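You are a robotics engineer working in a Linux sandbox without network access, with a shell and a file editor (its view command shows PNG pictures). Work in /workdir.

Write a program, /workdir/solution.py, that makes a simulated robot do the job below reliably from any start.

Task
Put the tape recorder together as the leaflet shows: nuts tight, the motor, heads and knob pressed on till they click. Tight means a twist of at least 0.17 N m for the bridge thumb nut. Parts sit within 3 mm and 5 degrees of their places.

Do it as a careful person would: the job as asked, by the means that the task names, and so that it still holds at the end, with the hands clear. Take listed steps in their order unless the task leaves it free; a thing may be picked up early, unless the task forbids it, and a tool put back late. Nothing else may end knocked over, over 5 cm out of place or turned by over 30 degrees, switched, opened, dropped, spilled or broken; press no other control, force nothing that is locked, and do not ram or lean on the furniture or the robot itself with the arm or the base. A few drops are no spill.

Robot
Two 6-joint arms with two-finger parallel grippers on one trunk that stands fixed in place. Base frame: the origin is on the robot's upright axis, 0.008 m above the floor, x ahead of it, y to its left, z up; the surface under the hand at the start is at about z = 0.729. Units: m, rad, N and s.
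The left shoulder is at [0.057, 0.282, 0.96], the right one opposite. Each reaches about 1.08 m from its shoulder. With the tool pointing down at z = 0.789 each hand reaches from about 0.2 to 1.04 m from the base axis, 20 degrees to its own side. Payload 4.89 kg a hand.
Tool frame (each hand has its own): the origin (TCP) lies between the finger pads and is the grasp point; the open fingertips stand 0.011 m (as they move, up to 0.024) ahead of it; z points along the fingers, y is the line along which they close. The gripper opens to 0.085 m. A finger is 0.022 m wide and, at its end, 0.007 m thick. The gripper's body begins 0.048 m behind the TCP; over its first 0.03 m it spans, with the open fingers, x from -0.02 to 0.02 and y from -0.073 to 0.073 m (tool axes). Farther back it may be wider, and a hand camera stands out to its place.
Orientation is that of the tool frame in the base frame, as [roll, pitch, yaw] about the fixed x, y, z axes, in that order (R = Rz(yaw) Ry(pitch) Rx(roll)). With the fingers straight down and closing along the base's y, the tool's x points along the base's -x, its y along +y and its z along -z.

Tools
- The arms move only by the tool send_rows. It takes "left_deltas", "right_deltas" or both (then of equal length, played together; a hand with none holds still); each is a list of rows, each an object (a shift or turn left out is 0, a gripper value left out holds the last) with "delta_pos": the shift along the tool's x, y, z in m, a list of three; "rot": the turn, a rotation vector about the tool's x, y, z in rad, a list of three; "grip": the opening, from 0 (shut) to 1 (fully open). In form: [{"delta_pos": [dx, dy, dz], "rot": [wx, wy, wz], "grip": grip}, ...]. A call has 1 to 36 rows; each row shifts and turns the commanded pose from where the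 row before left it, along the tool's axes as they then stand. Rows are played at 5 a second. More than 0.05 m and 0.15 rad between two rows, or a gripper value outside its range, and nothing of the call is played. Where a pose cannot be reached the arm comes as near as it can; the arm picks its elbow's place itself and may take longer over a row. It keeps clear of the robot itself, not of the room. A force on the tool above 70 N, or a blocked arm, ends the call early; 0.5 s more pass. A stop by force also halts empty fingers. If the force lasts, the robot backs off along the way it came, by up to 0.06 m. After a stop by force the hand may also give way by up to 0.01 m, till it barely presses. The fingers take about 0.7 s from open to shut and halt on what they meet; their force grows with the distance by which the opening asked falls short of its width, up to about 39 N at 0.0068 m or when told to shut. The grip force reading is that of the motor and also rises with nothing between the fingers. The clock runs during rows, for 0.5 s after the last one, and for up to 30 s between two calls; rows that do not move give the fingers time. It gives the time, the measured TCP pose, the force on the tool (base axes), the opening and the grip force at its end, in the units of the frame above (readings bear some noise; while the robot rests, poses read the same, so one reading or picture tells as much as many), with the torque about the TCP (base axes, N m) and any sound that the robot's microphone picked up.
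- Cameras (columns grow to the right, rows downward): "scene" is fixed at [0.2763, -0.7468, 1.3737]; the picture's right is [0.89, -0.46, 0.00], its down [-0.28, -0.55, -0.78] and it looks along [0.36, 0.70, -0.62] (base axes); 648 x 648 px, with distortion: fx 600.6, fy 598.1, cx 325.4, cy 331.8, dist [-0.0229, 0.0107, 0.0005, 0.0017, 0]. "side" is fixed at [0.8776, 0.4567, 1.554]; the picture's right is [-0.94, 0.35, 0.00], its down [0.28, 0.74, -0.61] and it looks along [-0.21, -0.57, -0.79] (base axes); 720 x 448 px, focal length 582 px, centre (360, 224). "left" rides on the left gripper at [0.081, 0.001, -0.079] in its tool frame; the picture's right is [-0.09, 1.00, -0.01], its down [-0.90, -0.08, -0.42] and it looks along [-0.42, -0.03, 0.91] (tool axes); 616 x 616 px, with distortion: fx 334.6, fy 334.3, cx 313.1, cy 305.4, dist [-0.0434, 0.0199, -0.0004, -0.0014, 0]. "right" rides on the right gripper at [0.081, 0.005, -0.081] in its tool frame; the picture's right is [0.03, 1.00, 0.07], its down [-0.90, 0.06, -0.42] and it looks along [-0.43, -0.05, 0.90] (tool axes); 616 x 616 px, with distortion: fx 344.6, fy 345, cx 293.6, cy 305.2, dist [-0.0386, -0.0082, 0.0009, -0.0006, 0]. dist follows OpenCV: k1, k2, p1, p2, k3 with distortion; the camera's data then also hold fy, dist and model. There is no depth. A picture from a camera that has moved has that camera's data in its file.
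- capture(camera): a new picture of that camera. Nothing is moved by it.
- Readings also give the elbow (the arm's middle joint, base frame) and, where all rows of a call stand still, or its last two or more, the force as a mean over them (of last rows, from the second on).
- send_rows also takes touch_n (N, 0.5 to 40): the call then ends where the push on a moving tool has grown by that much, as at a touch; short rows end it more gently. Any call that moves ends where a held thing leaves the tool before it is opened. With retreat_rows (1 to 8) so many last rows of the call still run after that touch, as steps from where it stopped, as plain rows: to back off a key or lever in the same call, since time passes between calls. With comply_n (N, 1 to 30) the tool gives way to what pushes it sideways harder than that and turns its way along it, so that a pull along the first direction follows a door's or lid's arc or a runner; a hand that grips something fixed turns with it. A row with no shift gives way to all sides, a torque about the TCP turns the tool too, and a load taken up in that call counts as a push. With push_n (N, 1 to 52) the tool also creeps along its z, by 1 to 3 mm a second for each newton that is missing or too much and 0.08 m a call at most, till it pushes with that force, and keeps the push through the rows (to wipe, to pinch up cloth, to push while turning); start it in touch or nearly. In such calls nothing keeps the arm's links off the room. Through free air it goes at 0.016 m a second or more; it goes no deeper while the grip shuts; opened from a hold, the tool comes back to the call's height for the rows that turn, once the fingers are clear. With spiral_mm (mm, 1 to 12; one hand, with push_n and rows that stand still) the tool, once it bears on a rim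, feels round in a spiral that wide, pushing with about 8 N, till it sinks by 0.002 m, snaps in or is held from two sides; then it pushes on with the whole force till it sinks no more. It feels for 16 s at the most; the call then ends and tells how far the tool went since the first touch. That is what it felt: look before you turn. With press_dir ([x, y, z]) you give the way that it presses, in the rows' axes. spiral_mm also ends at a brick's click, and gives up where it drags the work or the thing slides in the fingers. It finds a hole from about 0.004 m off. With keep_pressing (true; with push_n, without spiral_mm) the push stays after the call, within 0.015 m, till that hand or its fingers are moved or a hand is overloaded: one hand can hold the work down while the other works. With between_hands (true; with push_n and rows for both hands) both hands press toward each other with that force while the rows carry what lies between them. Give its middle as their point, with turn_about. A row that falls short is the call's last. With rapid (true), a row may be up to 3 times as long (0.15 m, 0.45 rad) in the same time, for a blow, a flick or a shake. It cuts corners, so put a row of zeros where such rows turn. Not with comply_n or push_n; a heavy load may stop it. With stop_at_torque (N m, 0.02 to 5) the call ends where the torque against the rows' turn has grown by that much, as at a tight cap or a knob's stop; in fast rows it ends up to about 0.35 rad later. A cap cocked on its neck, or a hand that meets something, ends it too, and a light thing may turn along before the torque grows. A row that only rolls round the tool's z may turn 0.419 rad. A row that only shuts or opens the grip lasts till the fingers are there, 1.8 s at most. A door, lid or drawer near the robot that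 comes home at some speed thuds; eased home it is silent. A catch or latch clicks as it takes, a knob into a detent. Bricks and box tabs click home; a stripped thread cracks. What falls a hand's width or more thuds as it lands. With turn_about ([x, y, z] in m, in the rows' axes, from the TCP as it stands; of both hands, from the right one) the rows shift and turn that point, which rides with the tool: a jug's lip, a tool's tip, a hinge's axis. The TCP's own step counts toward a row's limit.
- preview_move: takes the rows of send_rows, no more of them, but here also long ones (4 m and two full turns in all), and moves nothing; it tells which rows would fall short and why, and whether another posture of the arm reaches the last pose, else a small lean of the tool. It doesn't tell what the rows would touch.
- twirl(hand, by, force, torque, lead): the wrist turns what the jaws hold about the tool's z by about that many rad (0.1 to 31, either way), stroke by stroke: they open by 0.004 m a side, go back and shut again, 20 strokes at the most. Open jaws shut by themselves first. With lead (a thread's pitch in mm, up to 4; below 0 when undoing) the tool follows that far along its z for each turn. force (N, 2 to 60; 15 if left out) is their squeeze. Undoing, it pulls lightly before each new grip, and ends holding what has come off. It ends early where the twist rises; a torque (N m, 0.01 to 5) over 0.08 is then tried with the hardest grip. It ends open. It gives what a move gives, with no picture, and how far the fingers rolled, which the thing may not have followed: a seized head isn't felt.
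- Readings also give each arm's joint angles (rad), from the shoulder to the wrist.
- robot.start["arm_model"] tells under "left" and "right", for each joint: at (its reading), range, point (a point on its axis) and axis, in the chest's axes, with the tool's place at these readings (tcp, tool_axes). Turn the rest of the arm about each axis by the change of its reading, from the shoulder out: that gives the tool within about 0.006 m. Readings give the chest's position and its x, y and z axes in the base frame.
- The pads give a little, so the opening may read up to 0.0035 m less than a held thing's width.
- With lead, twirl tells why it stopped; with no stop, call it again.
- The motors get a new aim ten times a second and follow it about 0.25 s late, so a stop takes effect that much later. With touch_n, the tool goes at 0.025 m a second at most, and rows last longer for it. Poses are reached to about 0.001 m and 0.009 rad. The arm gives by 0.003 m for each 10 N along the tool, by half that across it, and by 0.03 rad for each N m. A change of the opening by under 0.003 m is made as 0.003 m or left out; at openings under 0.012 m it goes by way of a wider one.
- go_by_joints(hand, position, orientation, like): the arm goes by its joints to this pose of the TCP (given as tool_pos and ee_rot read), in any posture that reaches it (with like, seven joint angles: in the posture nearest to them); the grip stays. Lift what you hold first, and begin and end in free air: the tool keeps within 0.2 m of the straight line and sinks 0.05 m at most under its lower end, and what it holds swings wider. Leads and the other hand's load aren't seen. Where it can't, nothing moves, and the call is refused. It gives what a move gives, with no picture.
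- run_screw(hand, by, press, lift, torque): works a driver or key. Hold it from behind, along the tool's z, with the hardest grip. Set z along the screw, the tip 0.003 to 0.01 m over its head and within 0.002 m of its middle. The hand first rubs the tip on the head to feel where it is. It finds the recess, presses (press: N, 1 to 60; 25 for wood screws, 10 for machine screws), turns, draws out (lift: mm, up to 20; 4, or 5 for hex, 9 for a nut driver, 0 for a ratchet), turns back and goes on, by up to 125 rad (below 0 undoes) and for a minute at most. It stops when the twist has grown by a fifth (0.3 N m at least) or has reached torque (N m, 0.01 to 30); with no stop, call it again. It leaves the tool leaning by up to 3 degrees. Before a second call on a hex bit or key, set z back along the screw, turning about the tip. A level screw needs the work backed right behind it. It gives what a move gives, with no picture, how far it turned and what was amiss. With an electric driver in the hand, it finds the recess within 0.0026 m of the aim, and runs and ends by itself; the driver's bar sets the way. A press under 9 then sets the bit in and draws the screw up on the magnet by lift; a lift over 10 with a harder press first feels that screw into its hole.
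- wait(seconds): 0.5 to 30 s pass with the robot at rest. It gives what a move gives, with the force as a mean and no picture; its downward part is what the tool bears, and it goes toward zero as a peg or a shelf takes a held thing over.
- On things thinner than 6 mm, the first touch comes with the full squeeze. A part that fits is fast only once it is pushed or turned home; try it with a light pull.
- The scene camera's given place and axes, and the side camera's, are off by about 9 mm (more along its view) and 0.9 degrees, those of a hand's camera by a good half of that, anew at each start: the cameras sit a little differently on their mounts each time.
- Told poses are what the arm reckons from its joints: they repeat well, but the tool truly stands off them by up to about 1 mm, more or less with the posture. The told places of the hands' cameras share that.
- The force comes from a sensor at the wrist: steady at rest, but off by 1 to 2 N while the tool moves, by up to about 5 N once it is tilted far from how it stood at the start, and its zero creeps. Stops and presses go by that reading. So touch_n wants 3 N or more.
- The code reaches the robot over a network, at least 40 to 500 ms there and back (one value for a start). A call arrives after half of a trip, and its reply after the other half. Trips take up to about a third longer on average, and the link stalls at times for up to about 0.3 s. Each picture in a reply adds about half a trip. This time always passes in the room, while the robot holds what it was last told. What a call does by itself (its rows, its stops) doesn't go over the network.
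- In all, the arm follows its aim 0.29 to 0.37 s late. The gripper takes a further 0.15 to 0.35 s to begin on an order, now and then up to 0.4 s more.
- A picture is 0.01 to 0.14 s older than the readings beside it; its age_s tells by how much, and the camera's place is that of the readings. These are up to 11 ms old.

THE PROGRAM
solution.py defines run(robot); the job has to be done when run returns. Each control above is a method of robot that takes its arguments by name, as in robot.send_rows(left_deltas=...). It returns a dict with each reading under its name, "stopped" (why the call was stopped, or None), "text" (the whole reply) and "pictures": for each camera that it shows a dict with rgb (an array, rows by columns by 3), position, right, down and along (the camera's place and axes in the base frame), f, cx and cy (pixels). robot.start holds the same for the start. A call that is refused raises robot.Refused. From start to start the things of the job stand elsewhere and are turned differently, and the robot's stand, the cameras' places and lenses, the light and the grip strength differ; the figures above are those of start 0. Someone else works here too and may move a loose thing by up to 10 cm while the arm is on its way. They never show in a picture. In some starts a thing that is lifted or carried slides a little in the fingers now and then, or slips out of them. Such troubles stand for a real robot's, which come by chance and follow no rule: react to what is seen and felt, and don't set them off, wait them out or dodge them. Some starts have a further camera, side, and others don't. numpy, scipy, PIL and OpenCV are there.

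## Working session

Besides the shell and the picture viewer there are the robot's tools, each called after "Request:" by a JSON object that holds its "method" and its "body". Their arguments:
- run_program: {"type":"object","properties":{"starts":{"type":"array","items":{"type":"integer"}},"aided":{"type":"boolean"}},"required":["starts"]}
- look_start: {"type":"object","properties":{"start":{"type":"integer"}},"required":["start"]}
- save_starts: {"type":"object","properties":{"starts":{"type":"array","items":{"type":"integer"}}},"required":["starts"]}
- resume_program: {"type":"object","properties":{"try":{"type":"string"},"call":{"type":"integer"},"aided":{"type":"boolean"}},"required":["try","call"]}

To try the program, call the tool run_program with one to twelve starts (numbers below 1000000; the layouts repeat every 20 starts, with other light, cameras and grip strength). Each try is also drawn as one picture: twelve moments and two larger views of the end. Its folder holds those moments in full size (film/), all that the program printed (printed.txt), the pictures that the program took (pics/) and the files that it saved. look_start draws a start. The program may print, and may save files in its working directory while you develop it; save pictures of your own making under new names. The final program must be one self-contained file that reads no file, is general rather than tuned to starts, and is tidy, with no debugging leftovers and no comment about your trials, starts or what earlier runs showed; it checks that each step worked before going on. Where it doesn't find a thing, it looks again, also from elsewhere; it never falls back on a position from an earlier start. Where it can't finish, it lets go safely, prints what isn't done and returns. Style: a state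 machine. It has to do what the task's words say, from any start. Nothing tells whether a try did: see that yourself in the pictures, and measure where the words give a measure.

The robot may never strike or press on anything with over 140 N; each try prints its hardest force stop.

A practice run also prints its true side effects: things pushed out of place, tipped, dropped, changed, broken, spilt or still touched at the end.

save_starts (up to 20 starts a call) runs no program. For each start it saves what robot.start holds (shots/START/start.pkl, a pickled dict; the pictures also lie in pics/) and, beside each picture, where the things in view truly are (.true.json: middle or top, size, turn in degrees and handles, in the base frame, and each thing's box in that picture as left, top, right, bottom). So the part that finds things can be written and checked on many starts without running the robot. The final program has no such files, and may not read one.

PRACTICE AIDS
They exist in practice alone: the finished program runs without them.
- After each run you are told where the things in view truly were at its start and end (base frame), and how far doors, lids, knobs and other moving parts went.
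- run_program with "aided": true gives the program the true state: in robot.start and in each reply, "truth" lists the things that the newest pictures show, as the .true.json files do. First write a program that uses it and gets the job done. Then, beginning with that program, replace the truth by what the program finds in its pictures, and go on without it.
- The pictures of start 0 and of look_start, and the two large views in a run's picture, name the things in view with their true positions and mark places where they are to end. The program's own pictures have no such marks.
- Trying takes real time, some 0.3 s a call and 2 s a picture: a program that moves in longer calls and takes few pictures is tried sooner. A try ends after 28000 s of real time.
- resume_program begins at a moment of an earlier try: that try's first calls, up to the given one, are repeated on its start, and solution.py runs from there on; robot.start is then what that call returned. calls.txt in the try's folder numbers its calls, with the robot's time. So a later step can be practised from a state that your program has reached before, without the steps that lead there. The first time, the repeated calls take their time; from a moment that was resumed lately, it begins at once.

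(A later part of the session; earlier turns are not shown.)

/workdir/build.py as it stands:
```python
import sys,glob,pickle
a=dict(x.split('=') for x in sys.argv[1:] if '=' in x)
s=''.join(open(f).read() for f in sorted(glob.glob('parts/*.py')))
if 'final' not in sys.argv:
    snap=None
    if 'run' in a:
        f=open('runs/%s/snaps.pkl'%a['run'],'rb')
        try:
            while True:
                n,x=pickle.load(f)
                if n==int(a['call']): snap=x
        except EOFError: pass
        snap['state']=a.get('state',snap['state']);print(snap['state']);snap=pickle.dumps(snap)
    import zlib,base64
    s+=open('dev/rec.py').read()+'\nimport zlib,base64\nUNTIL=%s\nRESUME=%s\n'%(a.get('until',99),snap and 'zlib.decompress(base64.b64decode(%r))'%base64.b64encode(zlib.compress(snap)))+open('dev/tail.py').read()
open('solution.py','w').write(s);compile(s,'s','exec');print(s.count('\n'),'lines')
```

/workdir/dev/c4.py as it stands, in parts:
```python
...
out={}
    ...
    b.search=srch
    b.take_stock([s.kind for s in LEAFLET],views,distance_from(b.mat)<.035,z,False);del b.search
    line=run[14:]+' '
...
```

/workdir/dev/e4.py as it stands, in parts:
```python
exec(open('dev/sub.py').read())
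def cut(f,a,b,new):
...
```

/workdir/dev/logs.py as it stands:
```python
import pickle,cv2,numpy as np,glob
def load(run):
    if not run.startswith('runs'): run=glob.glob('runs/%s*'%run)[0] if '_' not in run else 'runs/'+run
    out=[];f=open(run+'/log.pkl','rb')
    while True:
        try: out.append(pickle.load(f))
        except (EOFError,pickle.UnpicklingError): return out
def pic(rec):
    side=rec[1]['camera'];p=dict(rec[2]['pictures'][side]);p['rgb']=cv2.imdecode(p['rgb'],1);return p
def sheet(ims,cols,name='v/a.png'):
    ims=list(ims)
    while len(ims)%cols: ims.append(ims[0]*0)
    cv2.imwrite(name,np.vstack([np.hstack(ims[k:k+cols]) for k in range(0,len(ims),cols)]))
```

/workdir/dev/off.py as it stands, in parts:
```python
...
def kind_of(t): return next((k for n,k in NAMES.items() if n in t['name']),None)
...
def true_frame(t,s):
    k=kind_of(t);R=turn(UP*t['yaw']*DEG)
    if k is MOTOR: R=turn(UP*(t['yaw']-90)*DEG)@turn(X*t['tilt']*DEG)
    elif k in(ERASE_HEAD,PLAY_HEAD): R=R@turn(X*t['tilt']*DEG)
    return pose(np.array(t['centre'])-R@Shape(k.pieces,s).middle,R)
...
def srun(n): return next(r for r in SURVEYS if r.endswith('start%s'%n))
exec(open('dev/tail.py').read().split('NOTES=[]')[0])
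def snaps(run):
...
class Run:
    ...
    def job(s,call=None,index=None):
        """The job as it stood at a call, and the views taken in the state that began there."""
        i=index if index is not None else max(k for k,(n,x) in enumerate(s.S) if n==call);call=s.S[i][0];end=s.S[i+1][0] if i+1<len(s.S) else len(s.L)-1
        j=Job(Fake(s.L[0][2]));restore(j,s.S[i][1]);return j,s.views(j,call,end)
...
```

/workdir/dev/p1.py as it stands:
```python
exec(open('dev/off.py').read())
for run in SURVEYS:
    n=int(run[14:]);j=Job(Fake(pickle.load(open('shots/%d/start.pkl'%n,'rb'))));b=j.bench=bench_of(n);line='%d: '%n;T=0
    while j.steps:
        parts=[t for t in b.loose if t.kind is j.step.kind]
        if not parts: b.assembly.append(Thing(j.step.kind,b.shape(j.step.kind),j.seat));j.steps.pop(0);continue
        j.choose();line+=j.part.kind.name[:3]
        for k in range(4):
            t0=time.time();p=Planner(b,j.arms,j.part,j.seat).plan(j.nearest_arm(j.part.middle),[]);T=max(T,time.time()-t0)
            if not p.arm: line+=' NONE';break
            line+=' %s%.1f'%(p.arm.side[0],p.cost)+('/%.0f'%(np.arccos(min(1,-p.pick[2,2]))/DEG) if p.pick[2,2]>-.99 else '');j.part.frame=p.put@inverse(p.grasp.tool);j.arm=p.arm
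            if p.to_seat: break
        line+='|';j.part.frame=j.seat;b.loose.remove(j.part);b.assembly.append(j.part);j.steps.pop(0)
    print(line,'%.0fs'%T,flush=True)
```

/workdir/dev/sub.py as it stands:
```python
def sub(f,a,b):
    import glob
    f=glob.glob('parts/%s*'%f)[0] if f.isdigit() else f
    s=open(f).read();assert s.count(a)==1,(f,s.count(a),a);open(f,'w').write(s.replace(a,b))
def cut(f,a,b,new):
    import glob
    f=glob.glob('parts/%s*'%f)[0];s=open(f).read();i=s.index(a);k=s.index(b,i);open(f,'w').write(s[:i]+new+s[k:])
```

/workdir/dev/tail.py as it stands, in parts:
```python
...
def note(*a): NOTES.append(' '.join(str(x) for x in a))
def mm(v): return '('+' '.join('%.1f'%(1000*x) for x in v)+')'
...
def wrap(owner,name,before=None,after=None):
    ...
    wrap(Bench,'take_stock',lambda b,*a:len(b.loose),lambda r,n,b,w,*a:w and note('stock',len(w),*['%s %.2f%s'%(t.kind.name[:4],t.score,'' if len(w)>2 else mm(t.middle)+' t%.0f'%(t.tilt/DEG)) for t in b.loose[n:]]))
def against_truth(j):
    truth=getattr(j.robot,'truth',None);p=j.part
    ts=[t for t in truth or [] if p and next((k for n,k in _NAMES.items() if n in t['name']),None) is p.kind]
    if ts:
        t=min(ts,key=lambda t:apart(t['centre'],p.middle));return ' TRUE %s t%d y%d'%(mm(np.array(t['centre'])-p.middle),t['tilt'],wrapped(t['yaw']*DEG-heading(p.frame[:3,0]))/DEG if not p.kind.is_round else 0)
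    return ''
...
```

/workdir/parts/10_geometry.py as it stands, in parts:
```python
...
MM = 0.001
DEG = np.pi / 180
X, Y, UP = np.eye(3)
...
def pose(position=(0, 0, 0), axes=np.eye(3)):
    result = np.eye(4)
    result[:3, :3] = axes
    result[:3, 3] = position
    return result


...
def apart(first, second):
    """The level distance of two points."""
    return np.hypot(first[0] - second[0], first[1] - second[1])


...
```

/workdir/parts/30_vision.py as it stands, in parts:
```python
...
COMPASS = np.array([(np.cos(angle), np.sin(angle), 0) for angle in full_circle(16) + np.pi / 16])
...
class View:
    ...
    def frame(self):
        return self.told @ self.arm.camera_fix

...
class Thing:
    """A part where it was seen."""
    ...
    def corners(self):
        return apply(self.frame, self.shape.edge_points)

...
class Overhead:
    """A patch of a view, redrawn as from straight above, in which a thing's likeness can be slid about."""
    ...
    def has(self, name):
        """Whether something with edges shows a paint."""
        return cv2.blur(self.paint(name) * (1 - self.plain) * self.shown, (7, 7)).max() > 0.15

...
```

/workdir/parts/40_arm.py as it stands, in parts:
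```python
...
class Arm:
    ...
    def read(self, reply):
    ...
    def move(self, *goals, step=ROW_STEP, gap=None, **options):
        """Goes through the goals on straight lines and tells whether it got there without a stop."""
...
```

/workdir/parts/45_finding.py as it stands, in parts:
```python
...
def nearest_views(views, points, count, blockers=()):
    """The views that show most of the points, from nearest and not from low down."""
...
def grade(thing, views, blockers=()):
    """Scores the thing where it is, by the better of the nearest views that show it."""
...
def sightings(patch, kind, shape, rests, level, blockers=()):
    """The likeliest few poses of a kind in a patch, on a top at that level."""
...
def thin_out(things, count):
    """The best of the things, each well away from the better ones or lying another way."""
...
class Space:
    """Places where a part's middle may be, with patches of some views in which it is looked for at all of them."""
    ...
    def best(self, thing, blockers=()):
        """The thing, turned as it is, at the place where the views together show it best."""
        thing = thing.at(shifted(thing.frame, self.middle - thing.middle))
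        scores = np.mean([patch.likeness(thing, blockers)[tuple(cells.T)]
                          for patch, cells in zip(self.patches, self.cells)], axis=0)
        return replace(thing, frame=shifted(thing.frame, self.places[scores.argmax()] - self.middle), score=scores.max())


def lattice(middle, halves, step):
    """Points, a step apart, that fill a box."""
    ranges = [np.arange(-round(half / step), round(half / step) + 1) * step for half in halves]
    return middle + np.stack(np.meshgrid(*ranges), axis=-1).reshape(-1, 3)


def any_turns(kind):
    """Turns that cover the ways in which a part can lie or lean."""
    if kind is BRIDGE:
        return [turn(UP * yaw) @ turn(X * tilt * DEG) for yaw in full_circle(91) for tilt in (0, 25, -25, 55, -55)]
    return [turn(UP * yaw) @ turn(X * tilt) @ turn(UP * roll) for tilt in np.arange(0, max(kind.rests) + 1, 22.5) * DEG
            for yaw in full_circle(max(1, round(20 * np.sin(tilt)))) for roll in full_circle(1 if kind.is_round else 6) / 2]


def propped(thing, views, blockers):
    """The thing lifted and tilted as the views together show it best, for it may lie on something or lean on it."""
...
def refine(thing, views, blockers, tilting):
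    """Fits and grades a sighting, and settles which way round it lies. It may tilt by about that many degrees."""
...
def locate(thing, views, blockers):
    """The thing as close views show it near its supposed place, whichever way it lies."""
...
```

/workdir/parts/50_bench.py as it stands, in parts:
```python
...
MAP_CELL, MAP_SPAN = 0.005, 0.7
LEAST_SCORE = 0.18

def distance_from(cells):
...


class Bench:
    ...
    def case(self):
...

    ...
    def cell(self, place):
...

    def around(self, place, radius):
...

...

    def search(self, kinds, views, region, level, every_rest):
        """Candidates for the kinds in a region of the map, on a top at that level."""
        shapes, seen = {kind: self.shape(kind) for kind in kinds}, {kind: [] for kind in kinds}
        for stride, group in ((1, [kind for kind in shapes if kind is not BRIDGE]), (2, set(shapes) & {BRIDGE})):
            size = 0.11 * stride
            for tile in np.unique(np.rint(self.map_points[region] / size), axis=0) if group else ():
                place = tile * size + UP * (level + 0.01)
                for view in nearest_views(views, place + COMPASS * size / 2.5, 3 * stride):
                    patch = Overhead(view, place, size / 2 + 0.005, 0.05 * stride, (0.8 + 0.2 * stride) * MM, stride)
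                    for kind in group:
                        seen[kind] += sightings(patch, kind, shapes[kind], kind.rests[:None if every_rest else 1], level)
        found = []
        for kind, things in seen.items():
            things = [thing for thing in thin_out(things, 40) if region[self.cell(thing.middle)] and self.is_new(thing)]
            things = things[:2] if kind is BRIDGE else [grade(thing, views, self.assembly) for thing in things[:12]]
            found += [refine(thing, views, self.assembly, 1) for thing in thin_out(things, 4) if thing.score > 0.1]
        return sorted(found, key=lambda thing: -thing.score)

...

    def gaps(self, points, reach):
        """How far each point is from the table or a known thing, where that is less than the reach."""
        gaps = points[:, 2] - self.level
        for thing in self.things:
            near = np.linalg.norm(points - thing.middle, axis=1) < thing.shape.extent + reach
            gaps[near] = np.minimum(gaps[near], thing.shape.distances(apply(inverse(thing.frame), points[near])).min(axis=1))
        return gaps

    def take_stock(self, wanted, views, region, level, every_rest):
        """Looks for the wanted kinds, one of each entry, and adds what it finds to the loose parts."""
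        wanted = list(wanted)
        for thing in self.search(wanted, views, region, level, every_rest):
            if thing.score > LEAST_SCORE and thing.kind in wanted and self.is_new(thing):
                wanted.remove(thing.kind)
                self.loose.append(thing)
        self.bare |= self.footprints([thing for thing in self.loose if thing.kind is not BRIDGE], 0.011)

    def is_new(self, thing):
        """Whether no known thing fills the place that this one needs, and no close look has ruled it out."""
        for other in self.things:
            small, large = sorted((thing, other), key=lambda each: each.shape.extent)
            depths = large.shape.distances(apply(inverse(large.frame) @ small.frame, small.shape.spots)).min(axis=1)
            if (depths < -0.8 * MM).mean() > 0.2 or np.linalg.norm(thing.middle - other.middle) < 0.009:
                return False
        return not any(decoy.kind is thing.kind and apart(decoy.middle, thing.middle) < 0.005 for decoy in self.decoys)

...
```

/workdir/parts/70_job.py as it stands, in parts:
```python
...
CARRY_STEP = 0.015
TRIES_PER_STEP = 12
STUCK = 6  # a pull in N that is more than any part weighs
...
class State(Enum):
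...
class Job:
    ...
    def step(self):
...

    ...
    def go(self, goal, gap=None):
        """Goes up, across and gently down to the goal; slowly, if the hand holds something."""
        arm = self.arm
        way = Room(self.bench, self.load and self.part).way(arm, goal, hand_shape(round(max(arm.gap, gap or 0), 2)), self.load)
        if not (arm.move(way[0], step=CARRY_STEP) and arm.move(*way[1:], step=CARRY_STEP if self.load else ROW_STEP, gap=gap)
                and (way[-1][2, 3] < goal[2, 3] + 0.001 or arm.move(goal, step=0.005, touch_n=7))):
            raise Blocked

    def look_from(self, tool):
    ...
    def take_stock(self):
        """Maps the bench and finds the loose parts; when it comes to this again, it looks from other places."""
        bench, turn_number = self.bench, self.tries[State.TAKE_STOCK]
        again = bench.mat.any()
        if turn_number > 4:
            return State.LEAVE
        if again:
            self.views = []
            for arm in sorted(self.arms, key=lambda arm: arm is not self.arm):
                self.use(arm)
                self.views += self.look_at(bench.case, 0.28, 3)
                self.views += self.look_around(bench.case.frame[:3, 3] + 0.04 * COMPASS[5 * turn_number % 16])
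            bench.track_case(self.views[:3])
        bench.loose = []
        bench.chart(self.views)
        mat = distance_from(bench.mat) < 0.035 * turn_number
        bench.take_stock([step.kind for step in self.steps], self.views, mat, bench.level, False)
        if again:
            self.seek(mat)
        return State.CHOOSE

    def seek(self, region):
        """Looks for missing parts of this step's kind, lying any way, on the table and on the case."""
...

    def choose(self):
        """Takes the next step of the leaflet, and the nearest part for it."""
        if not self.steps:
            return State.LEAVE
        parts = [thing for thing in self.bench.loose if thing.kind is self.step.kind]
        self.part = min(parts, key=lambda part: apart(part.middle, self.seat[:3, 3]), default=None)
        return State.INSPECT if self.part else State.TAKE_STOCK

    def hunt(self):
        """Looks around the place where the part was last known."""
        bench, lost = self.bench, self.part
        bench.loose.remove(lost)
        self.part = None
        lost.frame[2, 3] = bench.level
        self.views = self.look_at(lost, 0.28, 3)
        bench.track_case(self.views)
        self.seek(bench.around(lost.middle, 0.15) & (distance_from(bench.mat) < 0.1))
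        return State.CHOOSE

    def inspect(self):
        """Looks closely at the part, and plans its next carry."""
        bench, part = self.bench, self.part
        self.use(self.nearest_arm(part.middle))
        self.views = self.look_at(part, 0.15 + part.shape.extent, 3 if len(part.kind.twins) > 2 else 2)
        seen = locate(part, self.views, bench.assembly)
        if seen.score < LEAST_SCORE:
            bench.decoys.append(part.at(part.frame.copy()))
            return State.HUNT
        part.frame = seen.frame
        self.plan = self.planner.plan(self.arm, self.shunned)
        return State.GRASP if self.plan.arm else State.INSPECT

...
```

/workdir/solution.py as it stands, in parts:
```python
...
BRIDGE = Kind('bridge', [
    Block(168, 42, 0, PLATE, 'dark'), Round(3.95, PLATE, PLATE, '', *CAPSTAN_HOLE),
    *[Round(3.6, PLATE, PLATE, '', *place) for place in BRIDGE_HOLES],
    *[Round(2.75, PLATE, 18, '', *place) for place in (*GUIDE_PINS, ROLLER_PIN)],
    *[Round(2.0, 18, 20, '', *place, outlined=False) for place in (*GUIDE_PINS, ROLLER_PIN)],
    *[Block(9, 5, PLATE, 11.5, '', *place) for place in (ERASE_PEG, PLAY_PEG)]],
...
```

```bash
cd /workdir && python - <<'E'
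exec(open('dev/sub.py').read())
sub('45',"for tilt in (0, 25, -25, 55, -55)]","for tilt in (0, 25, -25)]")
cut('50','    def search(self','    def gaps(self','''    def search(self, kinds, views, region, every_rest):
        """Candidates for the kinds that lie on the table, in a region of the map."""
        shapes, seen = {kind: self.shape(kind) for kind in kinds}, {kind: [] for kind in kinds}
        for stride, group in ((1, [kind for kind in shapes if kind is not BRIDGE]), (2, set(shapes) & {BRIDGE})):
            size = 0.11 * stride
            for tile in np.unique(np.rint(self.map_points[region] / size), axis=0) if group else ():
                place = tile * size + UP * (self.level + 0.01)
                for view in nearest_views(views, place + COMPASS * size / 2.5, 3 * stride):
                    patch = Overhead(view, place, size / 2 + 0.005, 0.05 * stride, (0.8 + 0.2 * stride) * MM, stride)
                    for kind in group:
                        rests = kind.rests if every_rest else kind.rests[:1]
                        seen[kind] += sightings(patch, kind, shapes[kind], rests, self.level)
        found = []
        for kind, things in seen.items():
            things = [thing for thing in thin_out(things, 40) if region[self.cell(thing.middle)] and self.is_new(thing)]
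            things = things[:2] if kind is BRIDGE else [grade(thing, views, self.assembly) for thing in things[:12]]
            found += [refine(thing, views, self.assembly, 1) for thing in thin_out(things, 4) if thing.score > 0.1]
        return sorted(found, key=lambda thing: -thing.score)

    def rummage(self, kind, views, region, start):
        """Candidates for a kind, turned any way and borne by anything, tile by tile from a place outward."""
        shape = self.shape(kind)
        stride, size = (2, 0.15) if shape.extent > 0.03 else (1, 0.09)
        start = np.array([*start[:2], self.level])
        tiles = np.unique(np.rint((self.map_points[region] - start) / size) * (size, size, 0), axis=0)
        for tile, height in itertools.product(sorted(tiles, key=np.linalg.norm), (0.022, 0.06)):
            places = lattice(start + tile + UP * height, (size / 2, size / 2, 0.019), (0.5 + stride) * MM)
            places = places[region[self.cell(places)]]
            gaps = self.gaps(places, shape.extent)
            places = places[(gaps > 0.0035) & (gaps < shape.extent)]
            near = nearest_views(views, places[::len(places) // 50], 4) if len(places) > 50 else []
            space = near and Space(places, near, shape, (0.8 + 0.2 * stride) * MM, stride)
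            if space and any(patch.has(kind.key_paint) for patch in space.patches):
                found = thin_out([space.best(Thing(kind, shape, pose(axes=axes))) for axes in any_turns(kind)], 8)
                for thing in thin_out([grade(thing, views, self.things) for thing in found], 2):
                    if thing.score > 0.08:
                        near = nearest_views(views, thing.corners[::3], 4, self.things)
                        yield refine(propped(thing, near, self.things), views, self.things, 4)

''')
sub('50',"def take_stock(self, wanted, views, region, level, every_rest):","def take_stock(self, wanted, views, region):")
sub('50',"self.search(wanted, views, region, level, every_rest)","self.search(wanted, views, region, False)")
sub('50',"    def is_new(self, thing):",'''    def seek(self, kind, views, region, start):
        """Looks harder for one part, which may lie any way and on anything, and adds it to the loose parts."""
        found = []
        for thing in itertools.chain(self.search([kind], views, region, True), self.rummage(kind, views, region, start)):
            if thing.score > LEAST_SCORE and self.is_new(thing):
                found.append(thing)
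                if thing.score > SURE_SCORE:
                    break
        self.loose += thin_out(found, 1)

    def is_new(self, thing):''')
sub('50',"LEAST_SCORE = 0.18","LEAST_SCORE, SURE_SCORE = 0.18, 0.36")
cut('70',"        bench.take_stock([step.kind","    def choose(self)",'''        bench.take_stock([step.kind for step in self.steps], self.views, mat)
        if again:
            kind = self.step.kind
            bench.loose = [thing for thing in bench.loose if thing.kind is not kind or thing.score > SURE_SCORE]
            if not any(thing.kind is kind for thing in bench.loose):
                bench.seek(kind, self.views, mat, bench.case.middle)
        return State.CHOOSE

''')
sub('70',"self.seek(bench.around(lost.middle, 0.15) & (distance_from(bench.mat) < 0.1))","bench.seek(lost.kind, self.views, bench.around(lost.middle, 0.14) & (distance_from(bench.mat) < 0.1), lost.middle)")
s=open('dev/c4.py').read().replace("<.035,z,False)","<.035)");open('dev/c4.py','w').write(s)
sub('dev/tail.py',"def against_truth","    wrap(Bench,'seek',lambda b,*a:(len(b.loose),time.process_time()),lambda r,n,b,*a:note('seek %.0fs'%(time.process_time()-n[1]),*['%.2f%s t%.0f'%(t.score,mm(t.middle-UP*b.level),t.tilt/DEG) for t in b.loose[n[0]:]]))\ndef against_truth")
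E
cat > dev/l1.py <<'E'
exec(open('dev/off.py').read())
for run in sys.argv[1:]:
  R=Run(run);out=[];T=0
  for i,(c,s) in enumerate(R.S):
    if s['state']=='INSPECT':
      j,V=R.job(index=i)
      if not V: continue
      t0=time.time();f=locate(j.part,V,j.bench.assembly);T=max(T,time.time()-t0);k=f.kind
      ts=[t for v in V for t in v.truth if kind_of(t) is k];t=min(ts,key=lambda t:apart(t['centre'],f.middle),default=None);o='%s %.2f'%(k.name[:3],f.score)
      if t:
        d=(t['centre']-f.middle)*1000
        if abs(d).max()>1.7 or abs(f.tilt/DEG-t['tilt'])>2.5: o+=' %s t%.0f/%d'%(d.round(1),f.tilt/DEG,t['tilt'])
        if k.spins==2 and t['tilt']==90 and true_frame(t,1)[:3,2]@f.frame[:3,2]<.98: o+=' AXIS'
      else: o+=' t%.0f'%(f.tilt/DEG)
      out.append(o)
  print(run,' | '.join(out),'%.0fs'%T,flush=True)
E
sleep 120; cat /tmp/o1 | tail -3; python dev/l1.py 017_start3 017_start9 > /tmp/o3 & python dev/l1.py 017_start10 016_start8; wait; cat /tmp/o3
```

```text
8 bri 53/18|t0:0|fly 71/|mot 31/15|pla 57,57/|thu 58,55/|tap 40,42/12|kno 65/11|idl 70/|pin 55/21|era 66/16|pla 47/29|ful 54/|emp 46/15| 2+55s 4032
12 bri 50/12|t1:0|fly 67/|mot 39/13|pla 66,65/|thu 42,66/18|tap 46,45/|kno 67/|idl 73/|pin 52/|era 54F/10|pla 54/22|ful 71/10|emp 70/16| 1+58s 5544
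16 bri 52/16|t6:6|fly 66/13|mot 33/15|pla 67,59/|thu 64,67/23|tap 53,32/10|kno 66/16|idl 64/|pin 54/|era 64/|pla 59/30|ful 39/13|emp 42/14| 2+63s 5208
017_start10 mot 0.41 | mot 0.45 | mot 0.47 | fly 0.66 | idl 0.62 | pla 0.68 | pla 0.67 | bri 0.55 | thu 0.52 | thu 0.57 | pla 0.62 | pla 0.60 | era 0.64 | era 0.62 | era 0.70 | era 0.70 | tap 0.42 | tap 0.43 | pin 0.66 | emp 0.51 | ful 0.53 | kno 0.65 t0 7s
016_start8 mot 0.46 | mot 0.47 | fly 0.66 | idl 0.59 | pla 0.63 | pla 0.02 [-65.9 -56.1  -6.4] t45/0 | pla 0.65 | pla 0.64 | bri 0.53 | thu 0.51 | thu 0.56 | pla 0.57 | pla 0.61 | pla 0.58 | era 0.61 | era 0.61 | era 0.63 | era 0.57 | era 0.59 | era 0.57 | era 0.58 | era 0.58 | era 0.59 | era 0.61 | era 0.60 | era 0.58 7s
017_start3 mot 0.46 | mot 0.43 | fly 0.65 | idl 0.62 | pla 0.64 | pla 0.66 | bri 0.49 | thu 0.55 | thu 0.64 | pla 0.63 | pla 0.62 | era 0.66 | era 0.66 | tap 0.51 | tap 0.50 | pin 0.65 | pin 0.13 [304.4  95.1  64.5] t92/30 6s
017_start9 mot 0.47 | mot 0.41 | fly 0.67 | idl 0.61 | pla 0.60 | pla 0.64 | bri 0.48 | thu 0.58 | thu 0.55 | pla 0.61 | pla 0.57 | era 0.63 | era 0.56 | era 0.58 | era 0.55 AXIS | era 0.60 | era 0.52 AXIS | era 0.59 | era 0.52 AXIS | era 0.61 | tap 0.46 | tap 0.51 | pin 0.61 | emp 0.49 | ful 0.59 | kno 0.64 t1 6s
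```

```bash
cd /workdir && python - <<'E'
exec(open('dev/sub.py').read())
sub('70',"TRIES_PER_STEP = 12","TRIES_PER_STEP = 20")
sub('70',"        if seen.score < LEAST_SCORE:\n            bench.decoys","        if seen.score < (SURE_SCORE if len(self.shunned) % 4 == 3 else 1.2 * LEAST_SCORE):\n            bench.decoys")
sub('70',"""or arm.move(goal, step=0.005, touch_n=7))):
            raise Blocked""","""or arm.move(goal, step=0.005, touch_n=7))
                and np.linalg.norm((arm.tool - goal)[:3, 3]) < 0.01):
            raise Blocked""")
E
sed -n 1,140p parts/70_job.py | grep -n "raise Blocked" ; python build.py && (python dev/p1.py 2>&1 | cut -c1-330)
```

```text
106:            raise Blocked
2027 lines
0: mot l3.3/43 l0.2|fly l0.2|idl r0.1|pla r0.0|pla r0.6|bri l0.2|thu r0.0|thu l0.3|pla l3.8/48 l0.7|era r7.0 r3.7/48 r0.6|tap r4.1/30|tap r3.6|pin r4.9/30|emp r0.0|ful r0.0|kno r0.2| 3s
1: mot l3.9/25 l0.1|fly l0.0|idl r0.2|pla l0.0|pla l0.0|bri l0.1|thu l0.0|thu l0.1|pla l6.7 l3.7/41 l0.4|era l4.0/50 l0.5|tap l2.6|tap l3.0|pin l4.8/31|emp l0.0|ful r0.4|kno r0.1| 4s
2: mot l3.5/33 l0.1|fly l0.0|idl r0.2|pla l0.0|pla r0.1|bri r0.2|thu r0.2|thu r0.1|pla r4.5/41 r0.6|era r3.8/50 r0.7|tap l2.7|tap r3.4|pin l4.7/29|emp l0.2|ful l0.0|kno l0.1| 12s
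3: mot l3.8/41 l0.1|fly l0.0|idl r0.2|pla l0.0|pla l0.0|bri r0.3|thu l0.0|thu r0.4|pla l3.6/50 l0.4|era l3.7/41 l0.4|tap r2.1|tap r2.5|pin r4.0/15|emp r0.1|ful l0.0|kno r0.1| 8s
5: mot l3.2/41 l0.1|fly l0.2|idl r0.0|pla r1.0/15|pla l1.1/15|bri l0.2|thu l0.0|thu r0.0|pla l6.7 l3.7/49 l0.6|era r3.6/49 r0.6|tap r4.1/30|tap r3.6|pin r4.9/30|emp r0.0|ful l1.0/15|kno r0.2| 3s
7: mot l6.8 l3.2/42 l0.0|fly l3.7|idl r0.1|pla l0.4|pla r0.3|bri r0.2/19|thu l0.0|thu l0.1|pla r3.6/49 r0.5|era r6.7 r3.6/41 r0.5|tap l2.2|tap r2.7|pin NONE|emp r0.4|ful r0.8|kno l0.2| 4s
8: mot l3.2/41 l0.0|fly l0.0|idl l0.0|pla r0.0|pla l0.1|bri r0.1|thu l0.0|thu l0.0|pla r6.8 r3.6/49 r0.5|era r4.0/41 r0.5|tap r2.7|tap r3.3|pin r4.6/31|emp r0.0|ful r0.0|kno r0.1| 3s
9: mot r3.2/40 r0.1|fly l0.2|idl l0.2|pla r0.0|pla r0.0|bri r0.1|thu r0.1|thu r0.0|pla r4.0/49 r0.5|era r3.8/49 r0.5|tap r2.9|tap r3.5|pin r4.8/30|emp r1.3/14|ful l0.0|kno l1.6| 3s
12: mot l3.3/41 l0.1|fly l0.1|idl l0.1|pla l0.0|pla r0.0|bri r1.0|thu l0.0|thu l0.1|pla r7.2 l3.5/49 l0.4|era r7.1 l3.5/49 l0.4|tap l2.1|tap r2.5|pin r4.0/15|emp r0.0|ful r0.0|kno r0.1| 3s
14: mot l3.5/42 r0.4|fly l2.1/15|idl r0.5|pla r0.0|pla r1.0/15|bri r1.1|thu r0.0|thu r0.1|pla l3.8/48 r0.9|era l4.0/49 r0.8|tap r2.4|tap r2.9|pin NONE|emp l2.1/30|ful r0.0|kno r1.4/15| 3s
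16: mot r4.1/41 r0.1|fly l0.1|idl l0.1|pla r0.0|pla r0.0|bri r1.0|thu r0.1|thu r0.0|pla r6.8 r3.6/49 r0.5|era l3.6/41 l0.5|tap r2.8|tap r3.4|pin r5.1/29|emp r0.0|ful l3.1/29|kno r0.4| 4s
18: mot l3.2/41 l0.1|fly l2.6/30|idl r0.0|pla r0.0|pla r0.0|bri r0.1|thu r0.1|thu r0.0|pla l6.8 l3.7/49 l0.6|era r6.8/33 r0.5|tap l4.1/31|tap r3.6|pin r5.5/29|emp r0.0|ful r0.0|kno r0.2| 4s
```

```bash
cd /workdir && sed -i 's/Planner(b,j.arms,j.part,j.seat)/j.planner/' dev/p1.py && (python dev/p1.py 2>&1 | sed 's/|fly.*|era/ ... era/' | cut -c1-200)
```

```text
0: mot l3.3/43 l0.2 ... era r7.0 r3.7/48 r0.6|tap r0.2|tap r0.2|pin r0.6|emp r0.0|ful r0.0|kno r0.2| 2s
1: mot l3.9/25 l0.1 ... era l4.0/50 l0.5|tap l0.2|tap l0.2|pin l0.3|emp l0.0|ful r0.4|kno r0.1| 2s
2: mot l3.5/33 l0.1 ... era r3.8/50 r0.7|tap l0.2|tap r0.3|pin l0.6|emp l0.2|ful l0.0|kno l0.1| 1s
3: mot l3.8/41 l0.1 ... era l3.7/41 l0.4|tap r0.3|tap r0.2|pin r0.4|emp r0.1|ful l0.0|kno r0.1| 2s
5: mot l3.2/41 l0.1 ... era r3.6/49 r0.6|tap r0.2|tap r0.2|pin r0.6|emp r0.0|ful l1.0/15|kno r0.2| 2s
7: mot l6.8 l3.2/42 l0.0 ... era r6.7 r3.6/41 r0.5|tap l0.1|tap r0.1|pin l0.3|emp r0.4|ful r0.8|kno l0.2| 3s
8: mot l3.2/41 l0.0 ... era r4.0/41 r0.5|tap r0.2|tap r0.1|pin r0.4|emp r0.0|ful r0.0|kno r0.1| 1s
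9: mot r3.2/40 r0.1 ... era r3.8/49 r0.5|tap r0.2|tap r0.2|pin r0.5|emp r1.3/14|ful l0.0|kno l1.6| 2s
12: mot l3.3/41 l0.1 ... era r7.1 l3.5/49 l0.4|tap l0.2|tap r0.1|pin r0.2|emp r0.0|ful r0.0|kno r0.1| 2s
14: mot l3.5/42 r0.4 ... era l4.0/49 r0.8|tap r0.2|tap r0.1|pin r0.3|emp l2.1/30|ful r0.0|kno r1.4/15| 1s
16: mot r4.1/41 r0.1 ... era l3.6/41 l0.5|tap r0.2|tap r0.2|pin l0.5|emp r0.0|ful l3.1/29|kno r0.4| 1s
18: mot l3.2/41 l0.1 ... era r6.8/33 r0.5|tap l0.3|tap r0.2|pin l0.6|emp r0.0|ful r0.0|kno r0.2| 2s
```

```bash
cd /workdir && python build.py
```

```text
2027 lines
```

Request:
{"method": "run_program", "body": {"starts": [3,4,7,13,14,15,17,19], "aided": true}}

```text
start 3: the program ran to its end; ended at 1767 s after 951 calls; force stops 0; side effects: none; picture: runs/018_start3/film.png
truly, at the start (base frame, m): tape recorder case middle [0.718, 0.128, 0.776], turned -87.0 degrees; capstan flywheel middle [0.655, 0.342, 0.76], turned -158.0 degrees; idler wheel middle [0.762, -0.101, 0.744], turned 15.0 degrees; reel platter middle [0.564, 0.288, 0.747], turned -139.0 degrees; reel platter middle [0.556, 0.217, 0.747], turned 90.0 degrees; head bridge middle [0.513, -0.097, 0.749], turned -71.0 degrees; pinch roller middle [0.608, 0.053, 0.745], turned 16.0 degrees; tape guide middle [0.863, -0.216, 0.745], turned -179.0 degrees; tape guide middle [0.687, -0.094, 0.745], turned 76.0 degrees; full tape reel middle [0.795, 0.379, 0.744], turned -78.0 degrees; empty tape reel middle [0.701, -0.186, 0.744], turned -49.0 degrees; tape motor middle [0.555, 0.35, 0.754], turned -108.0 degrees; bridge thumb nut middle [0.474, 0.101, 0.746], turned 43.0 degrees; bridge thumb nut middle [0.826, -0.053, 0.746], turned -5.0 degrees; erase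 head middle [0.592, -0.005, 0.745], turned -131.0 degrees; play head middle [0.504, 0.221, 0.745], turned -30.0 degrees
truly, at the end (base frame, m): tape recorder case middle [0.717, 0.128, 0.776], turned -87.0 degrees; capstan flywheel middle [0.691, 0.091, 0.795], turned -141.0 degrees; idler wheel middle [0.704, 0.134, 0.781], turned 74.0 degrees; reel platter middle [0.762, 0.078, 0.783], turned -156.0 degrees; reel platter middle [0.758, 0.182, 0.783], turned 94.0 degrees; head bridge middle [0.677, 0.127, 0.803], turned -87.0 degrees; pinch roller middle [0.678, 0.091, 0.804], turned 10.0 degrees; tape guide middle [0.693, 0.069, 0.805], turned -129.0 degrees; tape guide middle [0.688, 0.181, 0.805], turned 146.0 degrees; full tape reel middle [0.758, 0.182, 0.799], turned -36.0 degrees; empty tape reel middle [0.763, 0.078, 0.799], turned -35.0 degrees; tape motor middle [0.711, 0.157, 0.768], turned -50.0 degrees; bridge thumb nut middle [0.672, 0.201, 0.805], turned 31.0 degrees; bridge thumb nut middle [0.678, 0.051, 0.805], turned 3.0 degrees; erase head middle [0.684, 0.156, 0.807], turned 92.0 degrees; play head middle [0.686, 0.127, 0.806], turned 92.0 degrees
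left 0 t1767 tape guide:INSERT>RECOVER empty reel:GRASP>INSPECT empty reel:INSPECT>HUNT

start 4: the program ran to its end; ended at 1980 s after 953 calls; force stops 0; side effects: none; picture: runs/018_start4/film.png
truly, at the start (base frame, m): tape recorder case middle [0.743, 0.084, 0.784], turned -103.0 degrees; capstan flywheel middle [0.764, 0.282, 0.768], turned 78.0 degrees; idler wheel middle [0.534, -0.117, 0.753], turned 90.0 degrees; reel platter middle [0.598, -0.07, 0.756], turned -167.0 degrees; reel platter middle [0.748, -0.082, 0.756], turned 11.0 degrees; head bridge middle [0.548, 0.066, 0.766], turned -82.0 degrees; pinch roller middle [0.576, -0.236, 0.753], turned -46.0 degrees; tape guide middle [0.55, 0.18, 0.754], turned 96.0 degrees; tape guide middle [0.87, 0.033, 0.754], turned 108.0 degrees; full tape reel middle [0.677, -0.154, 0.753], turned -130.0 degrees; empty tape reel middle [0.852, -0.141, 0.753], turned 48.0 degrees; tape motor middle [0.622, 0.28, 0.762], turned 46.0 degrees; bridge thumb nut middle [0.951, 0.295, 0.754], turned 44.0 degrees; bridge thumb nut middle [0.539, 0.304, 0.754], turned 6.0 degrees; erase head middle [0.599, -0.128, 0.753], turned -104.0 degrees; play head middle [0.563, 0.403, 0.753], turned 59.0 degrees
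truly, at the end (base frame, m): tape recorder case middle [0.742, 0.084, 0.784], turned -103.0 degrees; capstan flywheel middle [0.707, 0.056, 0.805], turned 58.0 degrees; idler wheel middle [0.731, 0.094, 0.79], turned 117.0 degrees; reel platter middle [0.773, 0.023, 0.792], turned -180.0 degrees; reel platter middle [0.798, 0.126, 0.792], turned 88.0 degrees; head bridge middle [0.702, 0.094, 0.812], turned -103.0 degrees; pinch roller middle [0.692, 0.059, 0.814], turned -74.0 degrees; tape guide middle [0.702, 0.033, 0.814], turned 48.0 degrees; tape guide middle [0.728, 0.145, 0.814], turned -176.0 degrees; full tape reel middle [0.797, 0.126, 0.808], turned -113.0 degrees; empty tape reel middle [0.773, 0.022, 0.808], turned 65.0 degrees; tape motor middle [0.744, 0.114, 0.777], turned 58.0 degrees; bridge thumb nut middle [0.683, 0.02, 0.815], turned -130.0 degrees; bridge thumb nut middle [0.718, 0.169, 0.815], turned 75.0 degrees; erase head middle [0.717, 0.121, 0.816], turned -103.0 degrees; play head middle [0.71, 0.092, 0.816], turned 76.0 degrees
left 0 t1980 motor:CHOOSE>TAKE_STOCK knob:GRASP>RECOVER knob:RECOVER>INSPECT knob:CHECK>PRESS

start 7: the program ran to its end; ended at 2159 s after 926 calls; force stops 0; side effects: none; picture: runs/018_start7/film.png
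truly, at the start (base frame, m): tape recorder case middle [0.771, 0.051, 0.777], turned -60.0 degrees; capstan flywheel middle [0.966, 0.366, 0.761], turned -54.0 degrees; idler wheel middle [0.644, -0.192, 0.746], turned 159.0 degrees; reel platter middle [0.794, -0.174, 0.749], turned 39.0 degrees; reel platter middle [0.701, -0.131, 0.749], turned 32.0 degrees; head bridge middle [0.619, 0.007, 0.759], turned 103.0 degrees; pinch roller middle [0.697, 0.218, 0.747], turned 117.0 degrees; tape guide middle [0.753, -0.188, 0.747], turned 159.0 degrees; tape guide middle [0.598, 0.251, 0.747], turned -168.0 degrees; full tape reel middle [0.868, -0.18, 0.746], turned 156.0 degrees; empty tape reel middle [0.848, -0.264, 0.746], turned -69.0 degrees; tape motor middle [0.894, 0.236, 0.756], turned -165.0 degrees; bridge thumb nut middle [0.675, 0.246, 0.748], turned 1.0 degrees; bridge thumb nut middle [0.813, 0.31, 0.748], turned 23.0 degrees; erase head middle [0.854, -0.092, 0.747], turned -85.0 degrees; play head middle [0.676, -0.293, 0.747], turned 137.0 degrees
truly, at the end (base frame, m): tape recorder case middle [0.77, 0.051, 0.777], turned -61.0 degrees; capstan flywheel middle [0.764, 0.008, 0.796], turned -24.0 degrees; idler wheel middle [0.757, 0.05, 0.782], turned -106.0 degrees; reel platter middle [0.832, 0.028, 0.784], turned 48.0 degrees; reel platter middle [0.782, 0.116, 0.784], turned 51.0 degrees; head bridge middle [0.737, 0.032, 0.803], turned -61.0 degrees; pinch roller middle [0.753, 0.002, 0.804], turned 144.0 degrees; tape guide middle [0.776, -0.011, 0.805], turned 138.0 degrees; tape guide middle [0.723, 0.084, 0.805], turned 160.0 degrees; full tape reel middle [0.783, 0.115, 0.799], turned 176.0 degrees; empty tape reel middle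 [0.832, 0.028, 0.799], turned -34.0 degrees; tape motor middle [0.753, 0.074, 0.769], turned 98.0 degrees; bridge thumb nut middle [0.699, 0.094, 0.805], turned 2.0 degrees; bridge thumb nut middle [0.77, -0.032, 0.805], turned -48.0 degrees; erase head middle [0.73, 0.06, 0.806], turned 119.0 degrees; play head middle [0.744, 0.036, 0.806], turned -60.0 degrees
solution.py:1992: RuntimeWarning: invalid value encountered in arccos
  wrap(Planner,'plan',lambda *a:time.process_time(),lambda p,m,s,*a:note('plan %.1f'%p.cost,*([p.arm.side,'seat' if p.to_seat else 'mat','g%.1f'%p.grasp.cost,'lean %.0f>%.0f'%(np.arccos(-p.pick[2,2])/DEG,np.arccos(min(1,-p.put[2,2]))/DEG)] if p.arm else []),'%.0fs'%(time.process_time()-m)))
left 0 t2158

start 13: the program ran to its end; ended at 2132 s after 946 calls; force stops 0; side effects: none; picture: runs/018_start13/film.png
truly, at the start (base frame, m): tape recorder case middle [0.735, -0.07, 0.772], turned -173.0 degrees; capstan flywheel middle [0.72, 0.259, 0.757], turned -15.0 degrees; idler wheel middle [0.601, -0.187, 0.742], turned -177.0 degrees; reel platter middle [0.565, -0.257, 0.745], turned 14.0 degrees; reel platter middle [0.515, -0.321, 0.745], turned -158.0 degrees; head bridge middle [0.523, -0.037, 0.751], turned -107.0 degrees; pinch roller middle [0.782, 0.04, 0.743], turned 115.0 degrees; tape guide middle [0.666, -0.255, 0.743], turned -58.0 degrees; tape guide middle [0.756, -0.231, 0.743], turned 155.0 degrees; full tape reel middle [0.867, 0.188, 0.742], turned 101.0 degrees; empty tape reel middle [0.817, -0.188, 0.742], turned 30.0 degrees; tape motor middle [0.573, 0.262, 0.752], turned 85.0 degrees; bridge thumb nut middle [0.636, 0.127, 0.744], turned 74.0 degrees; bridge thumb nut middle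 [0.719, 0.147, 0.744], turned 2.0 degrees; erase head middle [0.834, 0.286, 0.743], turned 112.0 degrees; play head middle [0.547, 0.139, 0.743], turned 6.0 degrees
truly, at the end (base frame, m): tape recorder case middle [0.735, -0.07, 0.772], turned -173.0 degrees; capstan flywheel middle [0.699, -0.048, 0.791], turned -44.0 degrees; idler wheel middle [0.74, -0.057, 0.777], turned 158.0 degrees; reel platter middle [0.789, -0.105, 0.779], turned 32.0 degrees; reel platter middle [0.691, -0.117, 0.779], turned -140.0 degrees; head bridge middle [0.731, -0.033, 0.797], turned -173.0 degrees; pinch roller middle [0.697, -0.036, 0.799], turned 109.0 degrees; tape guide middle [0.678, -0.053, 0.799], turned -97.0 degrees; tape guide middle [0.783, -0.04, 0.799], turned -152.0 degrees; full tape reel middle [0.789, -0.105, 0.794], turned 138.0 degrees; empty tape reel middle [0.691, -0.117, 0.794], turned 104.0 degrees; tape motor middle [0.762, -0.062, 0.765], turned 174.0 degrees; bridge thumb nut middle [0.66, -0.039, 0.8], turned -170.0 degrees; bridge thumb nut middle [0.801, -0.022, 0.8], turned 158.0 degrees; erase head middle [0.759, -0.037, 0.801], turned -173.0 degrees; play head middle [0.732, -0.041, 0.801], turned 7.0 degrees
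left 0 t2132 motor:CHECK>PRESS tape guide:GRASP>INSPECT tape guide:INSPECT>HUNT

start 14: the program ran to its end; ended at 496 s after 324 calls; force stops 0; side effects: none; picture: runs/018_start14/film.png
truly, at the start (base frame, m): tape recorder case middle [0.843, -0.082, 0.768], turned -21.0 degrees; capstan flywheel middle [0.879, 0.161, 0.753], turned -133.0 degrees; idler wheel middle [0.689, 0.146, 0.738], turned 87.0 degrees; reel platter middle [0.88, -0.312, 0.741], turned -48.0 degrees; reel platter middle [0.605, -0.324, 0.741], turned 22.0 degrees; head bridge middle [0.673, -0.083, 0.751], turned -109.0 degrees; pinch roller middle [0.589, -0.151, 0.739], turned 113.0 degrees; tape guide middle [0.81, -0.224, 0.739], turned 177.0 degrees; tape guide middle [0.62, -0.254, 0.739], turned 177.0 degrees; full tape reel middle [0.771, -0.315, 0.738], turned -158.0 degrees; empty tape reel middle [0.791, 0.223, 0.738], turned 95.0 degrees; tape motor middle [0.704, 0.08, 0.747], turned -149.0 degrees; bridge thumb nut middle [0.563, -0.39, 0.74], turned -36.0 degrees; bridge thumb nut middle [0.638, -0.199, 0.74], turned -45.0 degrees; erase head middle [0.805, 0.087, 0.739], turned 168.0 degrees; play head middle [0.688, 0.235, 0.739], turned 31.0 degrees
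truly, at the end (base frame, m): tape recorder case middle [0.843, -0.082, 0.768], turned -21.0 degrees; capstan flywheel middle [0.866, -0.119, 0.787], turned -143.0 degrees; idler wheel middle [0.689, 0.146, 0.738], turned 87.0 degrees; reel platter middle [0.88, -0.312, 0.741], turned -48.0 degrees; reel platter middle [0.605, -0.324, 0.741], turned 22.0 degrees; head bridge middle [0.673, -0.083, 0.751], turned -109.0 degrees; pinch roller middle [0.589, -0.151, 0.739], turned 113.0 degrees; tape guide middle [0.81, -0.224, 0.739], turned 177.0 degrees; tape guide middle [0.62, -0.254, 0.739], turned 177.0 degrees; full tape reel middle [0.771, -0.315, 0.738], turned -158.0 degrees; empty tape reel middle [0.791, 0.223, 0.738], turned 95.0 degrees; tape motor middle [0.815, -0.076, 0.761], turned 90.0 degrees; bridge thumb nut middle [0.563, -0.39, 0.74], turned -36.0 degrees; bridge thumb nut middle [0.638, -0.199, 0.74], turned -45.0 degrees; erase head middle [0.805, 0.087, 0.739], turned 168.0 degrees; play head middle [0.688, 0.235, 0.739], turned 31.0 degrees
Not fitted: flywheel, idler, platter, platter, bridge, thumb nut, thumb nut, play head, erase head, tape guide, tape guide, pinch roller, empty reel, full reel, knob
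left 15 t496 motor:CHECK>PRESS flywheel:CHECK>RECOVER*20

start 15: the program ran to its end; ended at 2884 s after 1061 calls; force stops 0; side effects: none; picture: runs/018_start15/film.png
truly, at the start (base frame, m): tape recorder case middle [0.712, 0.053, 0.769], turned -87.0 degrees; capstan flywheel middle [0.709, 0.418, 0.754], turned 82.0 degrees; idler wheel middle [0.492, -0.057, 0.738], turned 96.0 degrees; reel platter middle [0.488, 0.116, 0.741], turned -90.0 degrees; reel platter middle [0.712, -0.123, 0.741], turned -59.0 degrees; head bridge middle [0.555, -0.077, 0.747], turned 95.0 degrees; pinch roller middle [0.437, 0.368, 0.739], turned 141.0 degrees; tape guide middle [0.561, -0.208, 0.739], turned -177.0 degrees; tape guide middle [0.84, -0.199, 0.739], turned 91.0 degrees; full tape reel middle [0.644, -0.216, 0.738], turned -46.0 degrees; empty tape reel middle [0.574, 0.337, 0.738], turned -158.0 degrees; tape motor middle [0.708, 0.3, 0.748], turned 52.0 degrees; bridge thumb nut middle [0.485, 0.21, 0.74], turned 66.0 degrees; bridge thumb nut middle [0.75, 0.233, 0.74], turned -114.0 degrees; erase head middle [0.648, -0.134, 0.739], turned 22.0 degrees; play head middle [0.864, -0.232, 0.739], turned 50.0 degrees
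truly, at the end (base frame, m): tape recorder case middle [0.712, 0.053, 0.769], turned -88.0 degrees; capstan flywheel middle [0.686, 0.017, 0.789], turned 9.0 degrees; idler wheel middle [0.699, 0.059, 0.774], turned 1.0 degrees; reel platter middle [0.757, 0.003, 0.776], turned -89.0 degrees; reel platter middle [0.753, 0.106, 0.776], turned -87.0 degrees; head bridge middle [0.672, 0.052, 0.796], turned -88.0 degrees; pinch roller middle [0.437, 0.368, 0.739], turned 141.0 degrees; tape guide middle [0.561, -0.208, 0.739], turned -177.0 degrees; tape guide middle [0.84, -0.199, 0.739], turned 91.0 degrees; full tape reel middle [0.644, -0.216, 0.738], turned -46.0 degrees; empty tape reel middle [0.574, 0.337, 0.738], turned -158.0 degrees; tape motor middle [0.706, 0.082, 0.762], turned 84.0 degrees; bridge thumb nut middle [0.673, -0.023, 0.798], turned -23.0 degrees; bridge thumb nut middle [0.667, 0.125, 0.798], turned 101.0 degrees; erase head middle [0.648, -0.134, 0.739], turned 22.0 degrees; play head middle [0.864, -0.232, 0.739], turned 50.0 degrees
  return _methods._mean(a, axis=axis, dtype=dtype,
  ret = ret.dtype.type(ret / rcount)
Not fitted: play head, erase head, tape guide, tape guide, pinch roller, empty reel, full reel, knob
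left 8 t2884 play head:INSPECT>HUNT*18 play head:HUNT>RECOVER*2 play head:CHOOSE>TAKE_STOCK*2 play head:INSPECT>INSPECT*2

start 17: the program ran to its end; ended at 1836 s after 917 calls; force stops 0; side effects: none; picture: runs/018_start17/film.png
truly, at the start (base frame, m): tape recorder case middle [0.663, 0.036, 0.785], turned -86.0 degrees; capstan flywheel middle [0.738, 0.297, 0.769], turned 89.0 degrees; idler wheel middle [0.607, 0.366, 0.753], turned 175.0 degrees; reel platter middle [0.496, -0.248, 0.756], turned 59.0 degrees; reel platter middle [0.796, -0.214, 0.756], turned 5.0 degrees; head bridge middle [0.507, 0.049, 0.766], turned 88.0 degrees; pinch roller middle [0.557, -0.218, 0.753], turned -154.0 degrees; tape guide middle [0.653, 0.372, 0.754], turned -130.0 degrees; tape guide middle [0.72, -0.264, 0.754], turned 40.0 degrees; full tape reel middle [0.736, -0.173, 0.753], turned -30.0 degrees; empty tape reel middle [0.593, -0.141, 0.753], turned -98.0 degrees; tape motor middle [0.628, 0.305, 0.763], turned 48.0 degrees; bridge thumb nut middle [0.47, -0.087, 0.755], turned -62.0 degrees; bridge thumb nut middle [0.447, 0.034, 0.755], turned 97.0 degrees; erase head middle [0.448, -0.043, 0.753], turned -1.0 degrees; play head middle [0.551, 0.197, 0.753], turned -50.0 degrees
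truly, at the end (base frame, m): tape recorder case middle [0.663, 0.036, 0.785], turned -86.0 degrees; capstan flywheel middle [0.637, -0.003, 0.805], turned 33.0 degrees; idler wheel middle [0.649, 0.042, 0.79], turned 70.0 degrees; reel platter middle [0.711, -0.014, 0.793], turned 83.0 degrees; reel platter middle [0.703, 0.093, 0.793], turned 19.0 degrees; head bridge middle [0.621, 0.033, 0.813], turned -86.0 degrees; pinch roller middle [0.622, -0.003, 0.814], turned -166.0 degrees; tape guide middle [0.631, 0.09, 0.815], turned 119.0 degrees; tape guide middle [0.639, -0.026, 0.815], turned 96.0 degrees; full tape reel middle [0.704, 0.093, 0.809], turned -15.0 degrees; empty tape reel middle [0.711, -0.015, 0.809], turned -120.0 degrees; tape motor middle [0.656, 0.065, 0.777], turned -97.0 degrees; bridge thumb nut middle [0.625, -0.044, 0.816], turned 79.0 degrees; bridge thumb nut middle [0.614, 0.11, 0.816], turned 175.0 degrees; erase head middle [0.627, 0.064, 0.817], turned -86.0 degrees; play head middle [0.629, 0.034, 0.817], turned -86.0 degrees
left 0 t1836 motor:CHECK>PRESS

start 19: the program ran to its end; ended at 1765 s after 870 calls; force stops 0; side effects: none; picture: runs/018_start19/film.png
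truly, at the start (base frame, m): tape recorder case middle [0.638, 0.137, 0.775], turned -85.0 degrees; capstan flywheel middle [0.76, 0.406, 0.759], turned 138.0 degrees; idler wheel middle [0.472, 0.401, 0.744], turned -135.0 degrees; reel platter middle [0.669, -0.112, 0.747], turned 101.0 degrees; reel platter middle [0.786, -0.009, 0.747], turned 65.0 degrees; head bridge middle [0.45, 0.138, 0.756], turned -51.0 degrees; pinch roller middle [0.681, -0.027, 0.744], turned -39.0 degrees; tape guide middle [0.475, -0.062, 0.745], turned 21.0 degrees; tape guide middle [0.406, 0.27, 0.745], turned -22.0 degrees; full tape reel middle [0.443, 0.346, 0.744], turned -45.0 degrees; empty tape reel middle [0.844, -0.155, 0.744], turned -177.0 degrees; tape motor middle [0.596, 0.323, 0.754], turned -136.0 degrees; bridge thumb nut middle [0.774, 0.16, 0.746], turned 71.0 degrees; bridge thumb nut middle [0.531, -0.095, 0.746], turned 63.0 degrees; erase head middle [0.5, 0.007, 0.744], turned -95.0 degrees; play head middle [0.612, -0.093, 0.744], turned 20.0 degrees
truly, at the end (base frame, m): tape recorder case middle [0.638, 0.136, 0.775], turned -86.0 degrees; capstan flywheel middle [0.614, 0.1, 0.794], turned 73.0 degrees; idler wheel middle [0.626, 0.142, 0.78], turned 106.0 degrees; reel platter middle [0.685, 0.089, 0.782], turned 116.0 degrees; reel platter middle [0.677, 0.191, 0.782], turned 79.0 degrees; head bridge middle [0.599, 0.133, 0.801], turned -86.0 degrees; pinch roller middle [0.6, 0.097, 0.803], turned 9.0 degrees; tape guide middle [0.616, 0.076, 0.804], turned 20.0 degrees; tape guide middle [0.608, 0.187, 0.804], turned -119.0 degrees; full tape reel middle [0.677, 0.192, 0.797], turned -60.0 degrees; empty tape reel middle [0.684, 0.088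, 0.797], turned -133.0 degrees; tape motor middle [0.631, 0.165, 0.767], turned 122.0 degrees; bridge thumb nut middle [0.591, 0.207, 0.804], turned 168.0 degrees; bridge thumb nut middle [0.602, 0.059, 0.804], turned 179.0 degrees; erase head middle [0.605, 0.162, 0.805], turned -86.0 degrees; play head middle [0.607, 0.133, 0.805], turned -86.0 degrees
left 0 t1765
```

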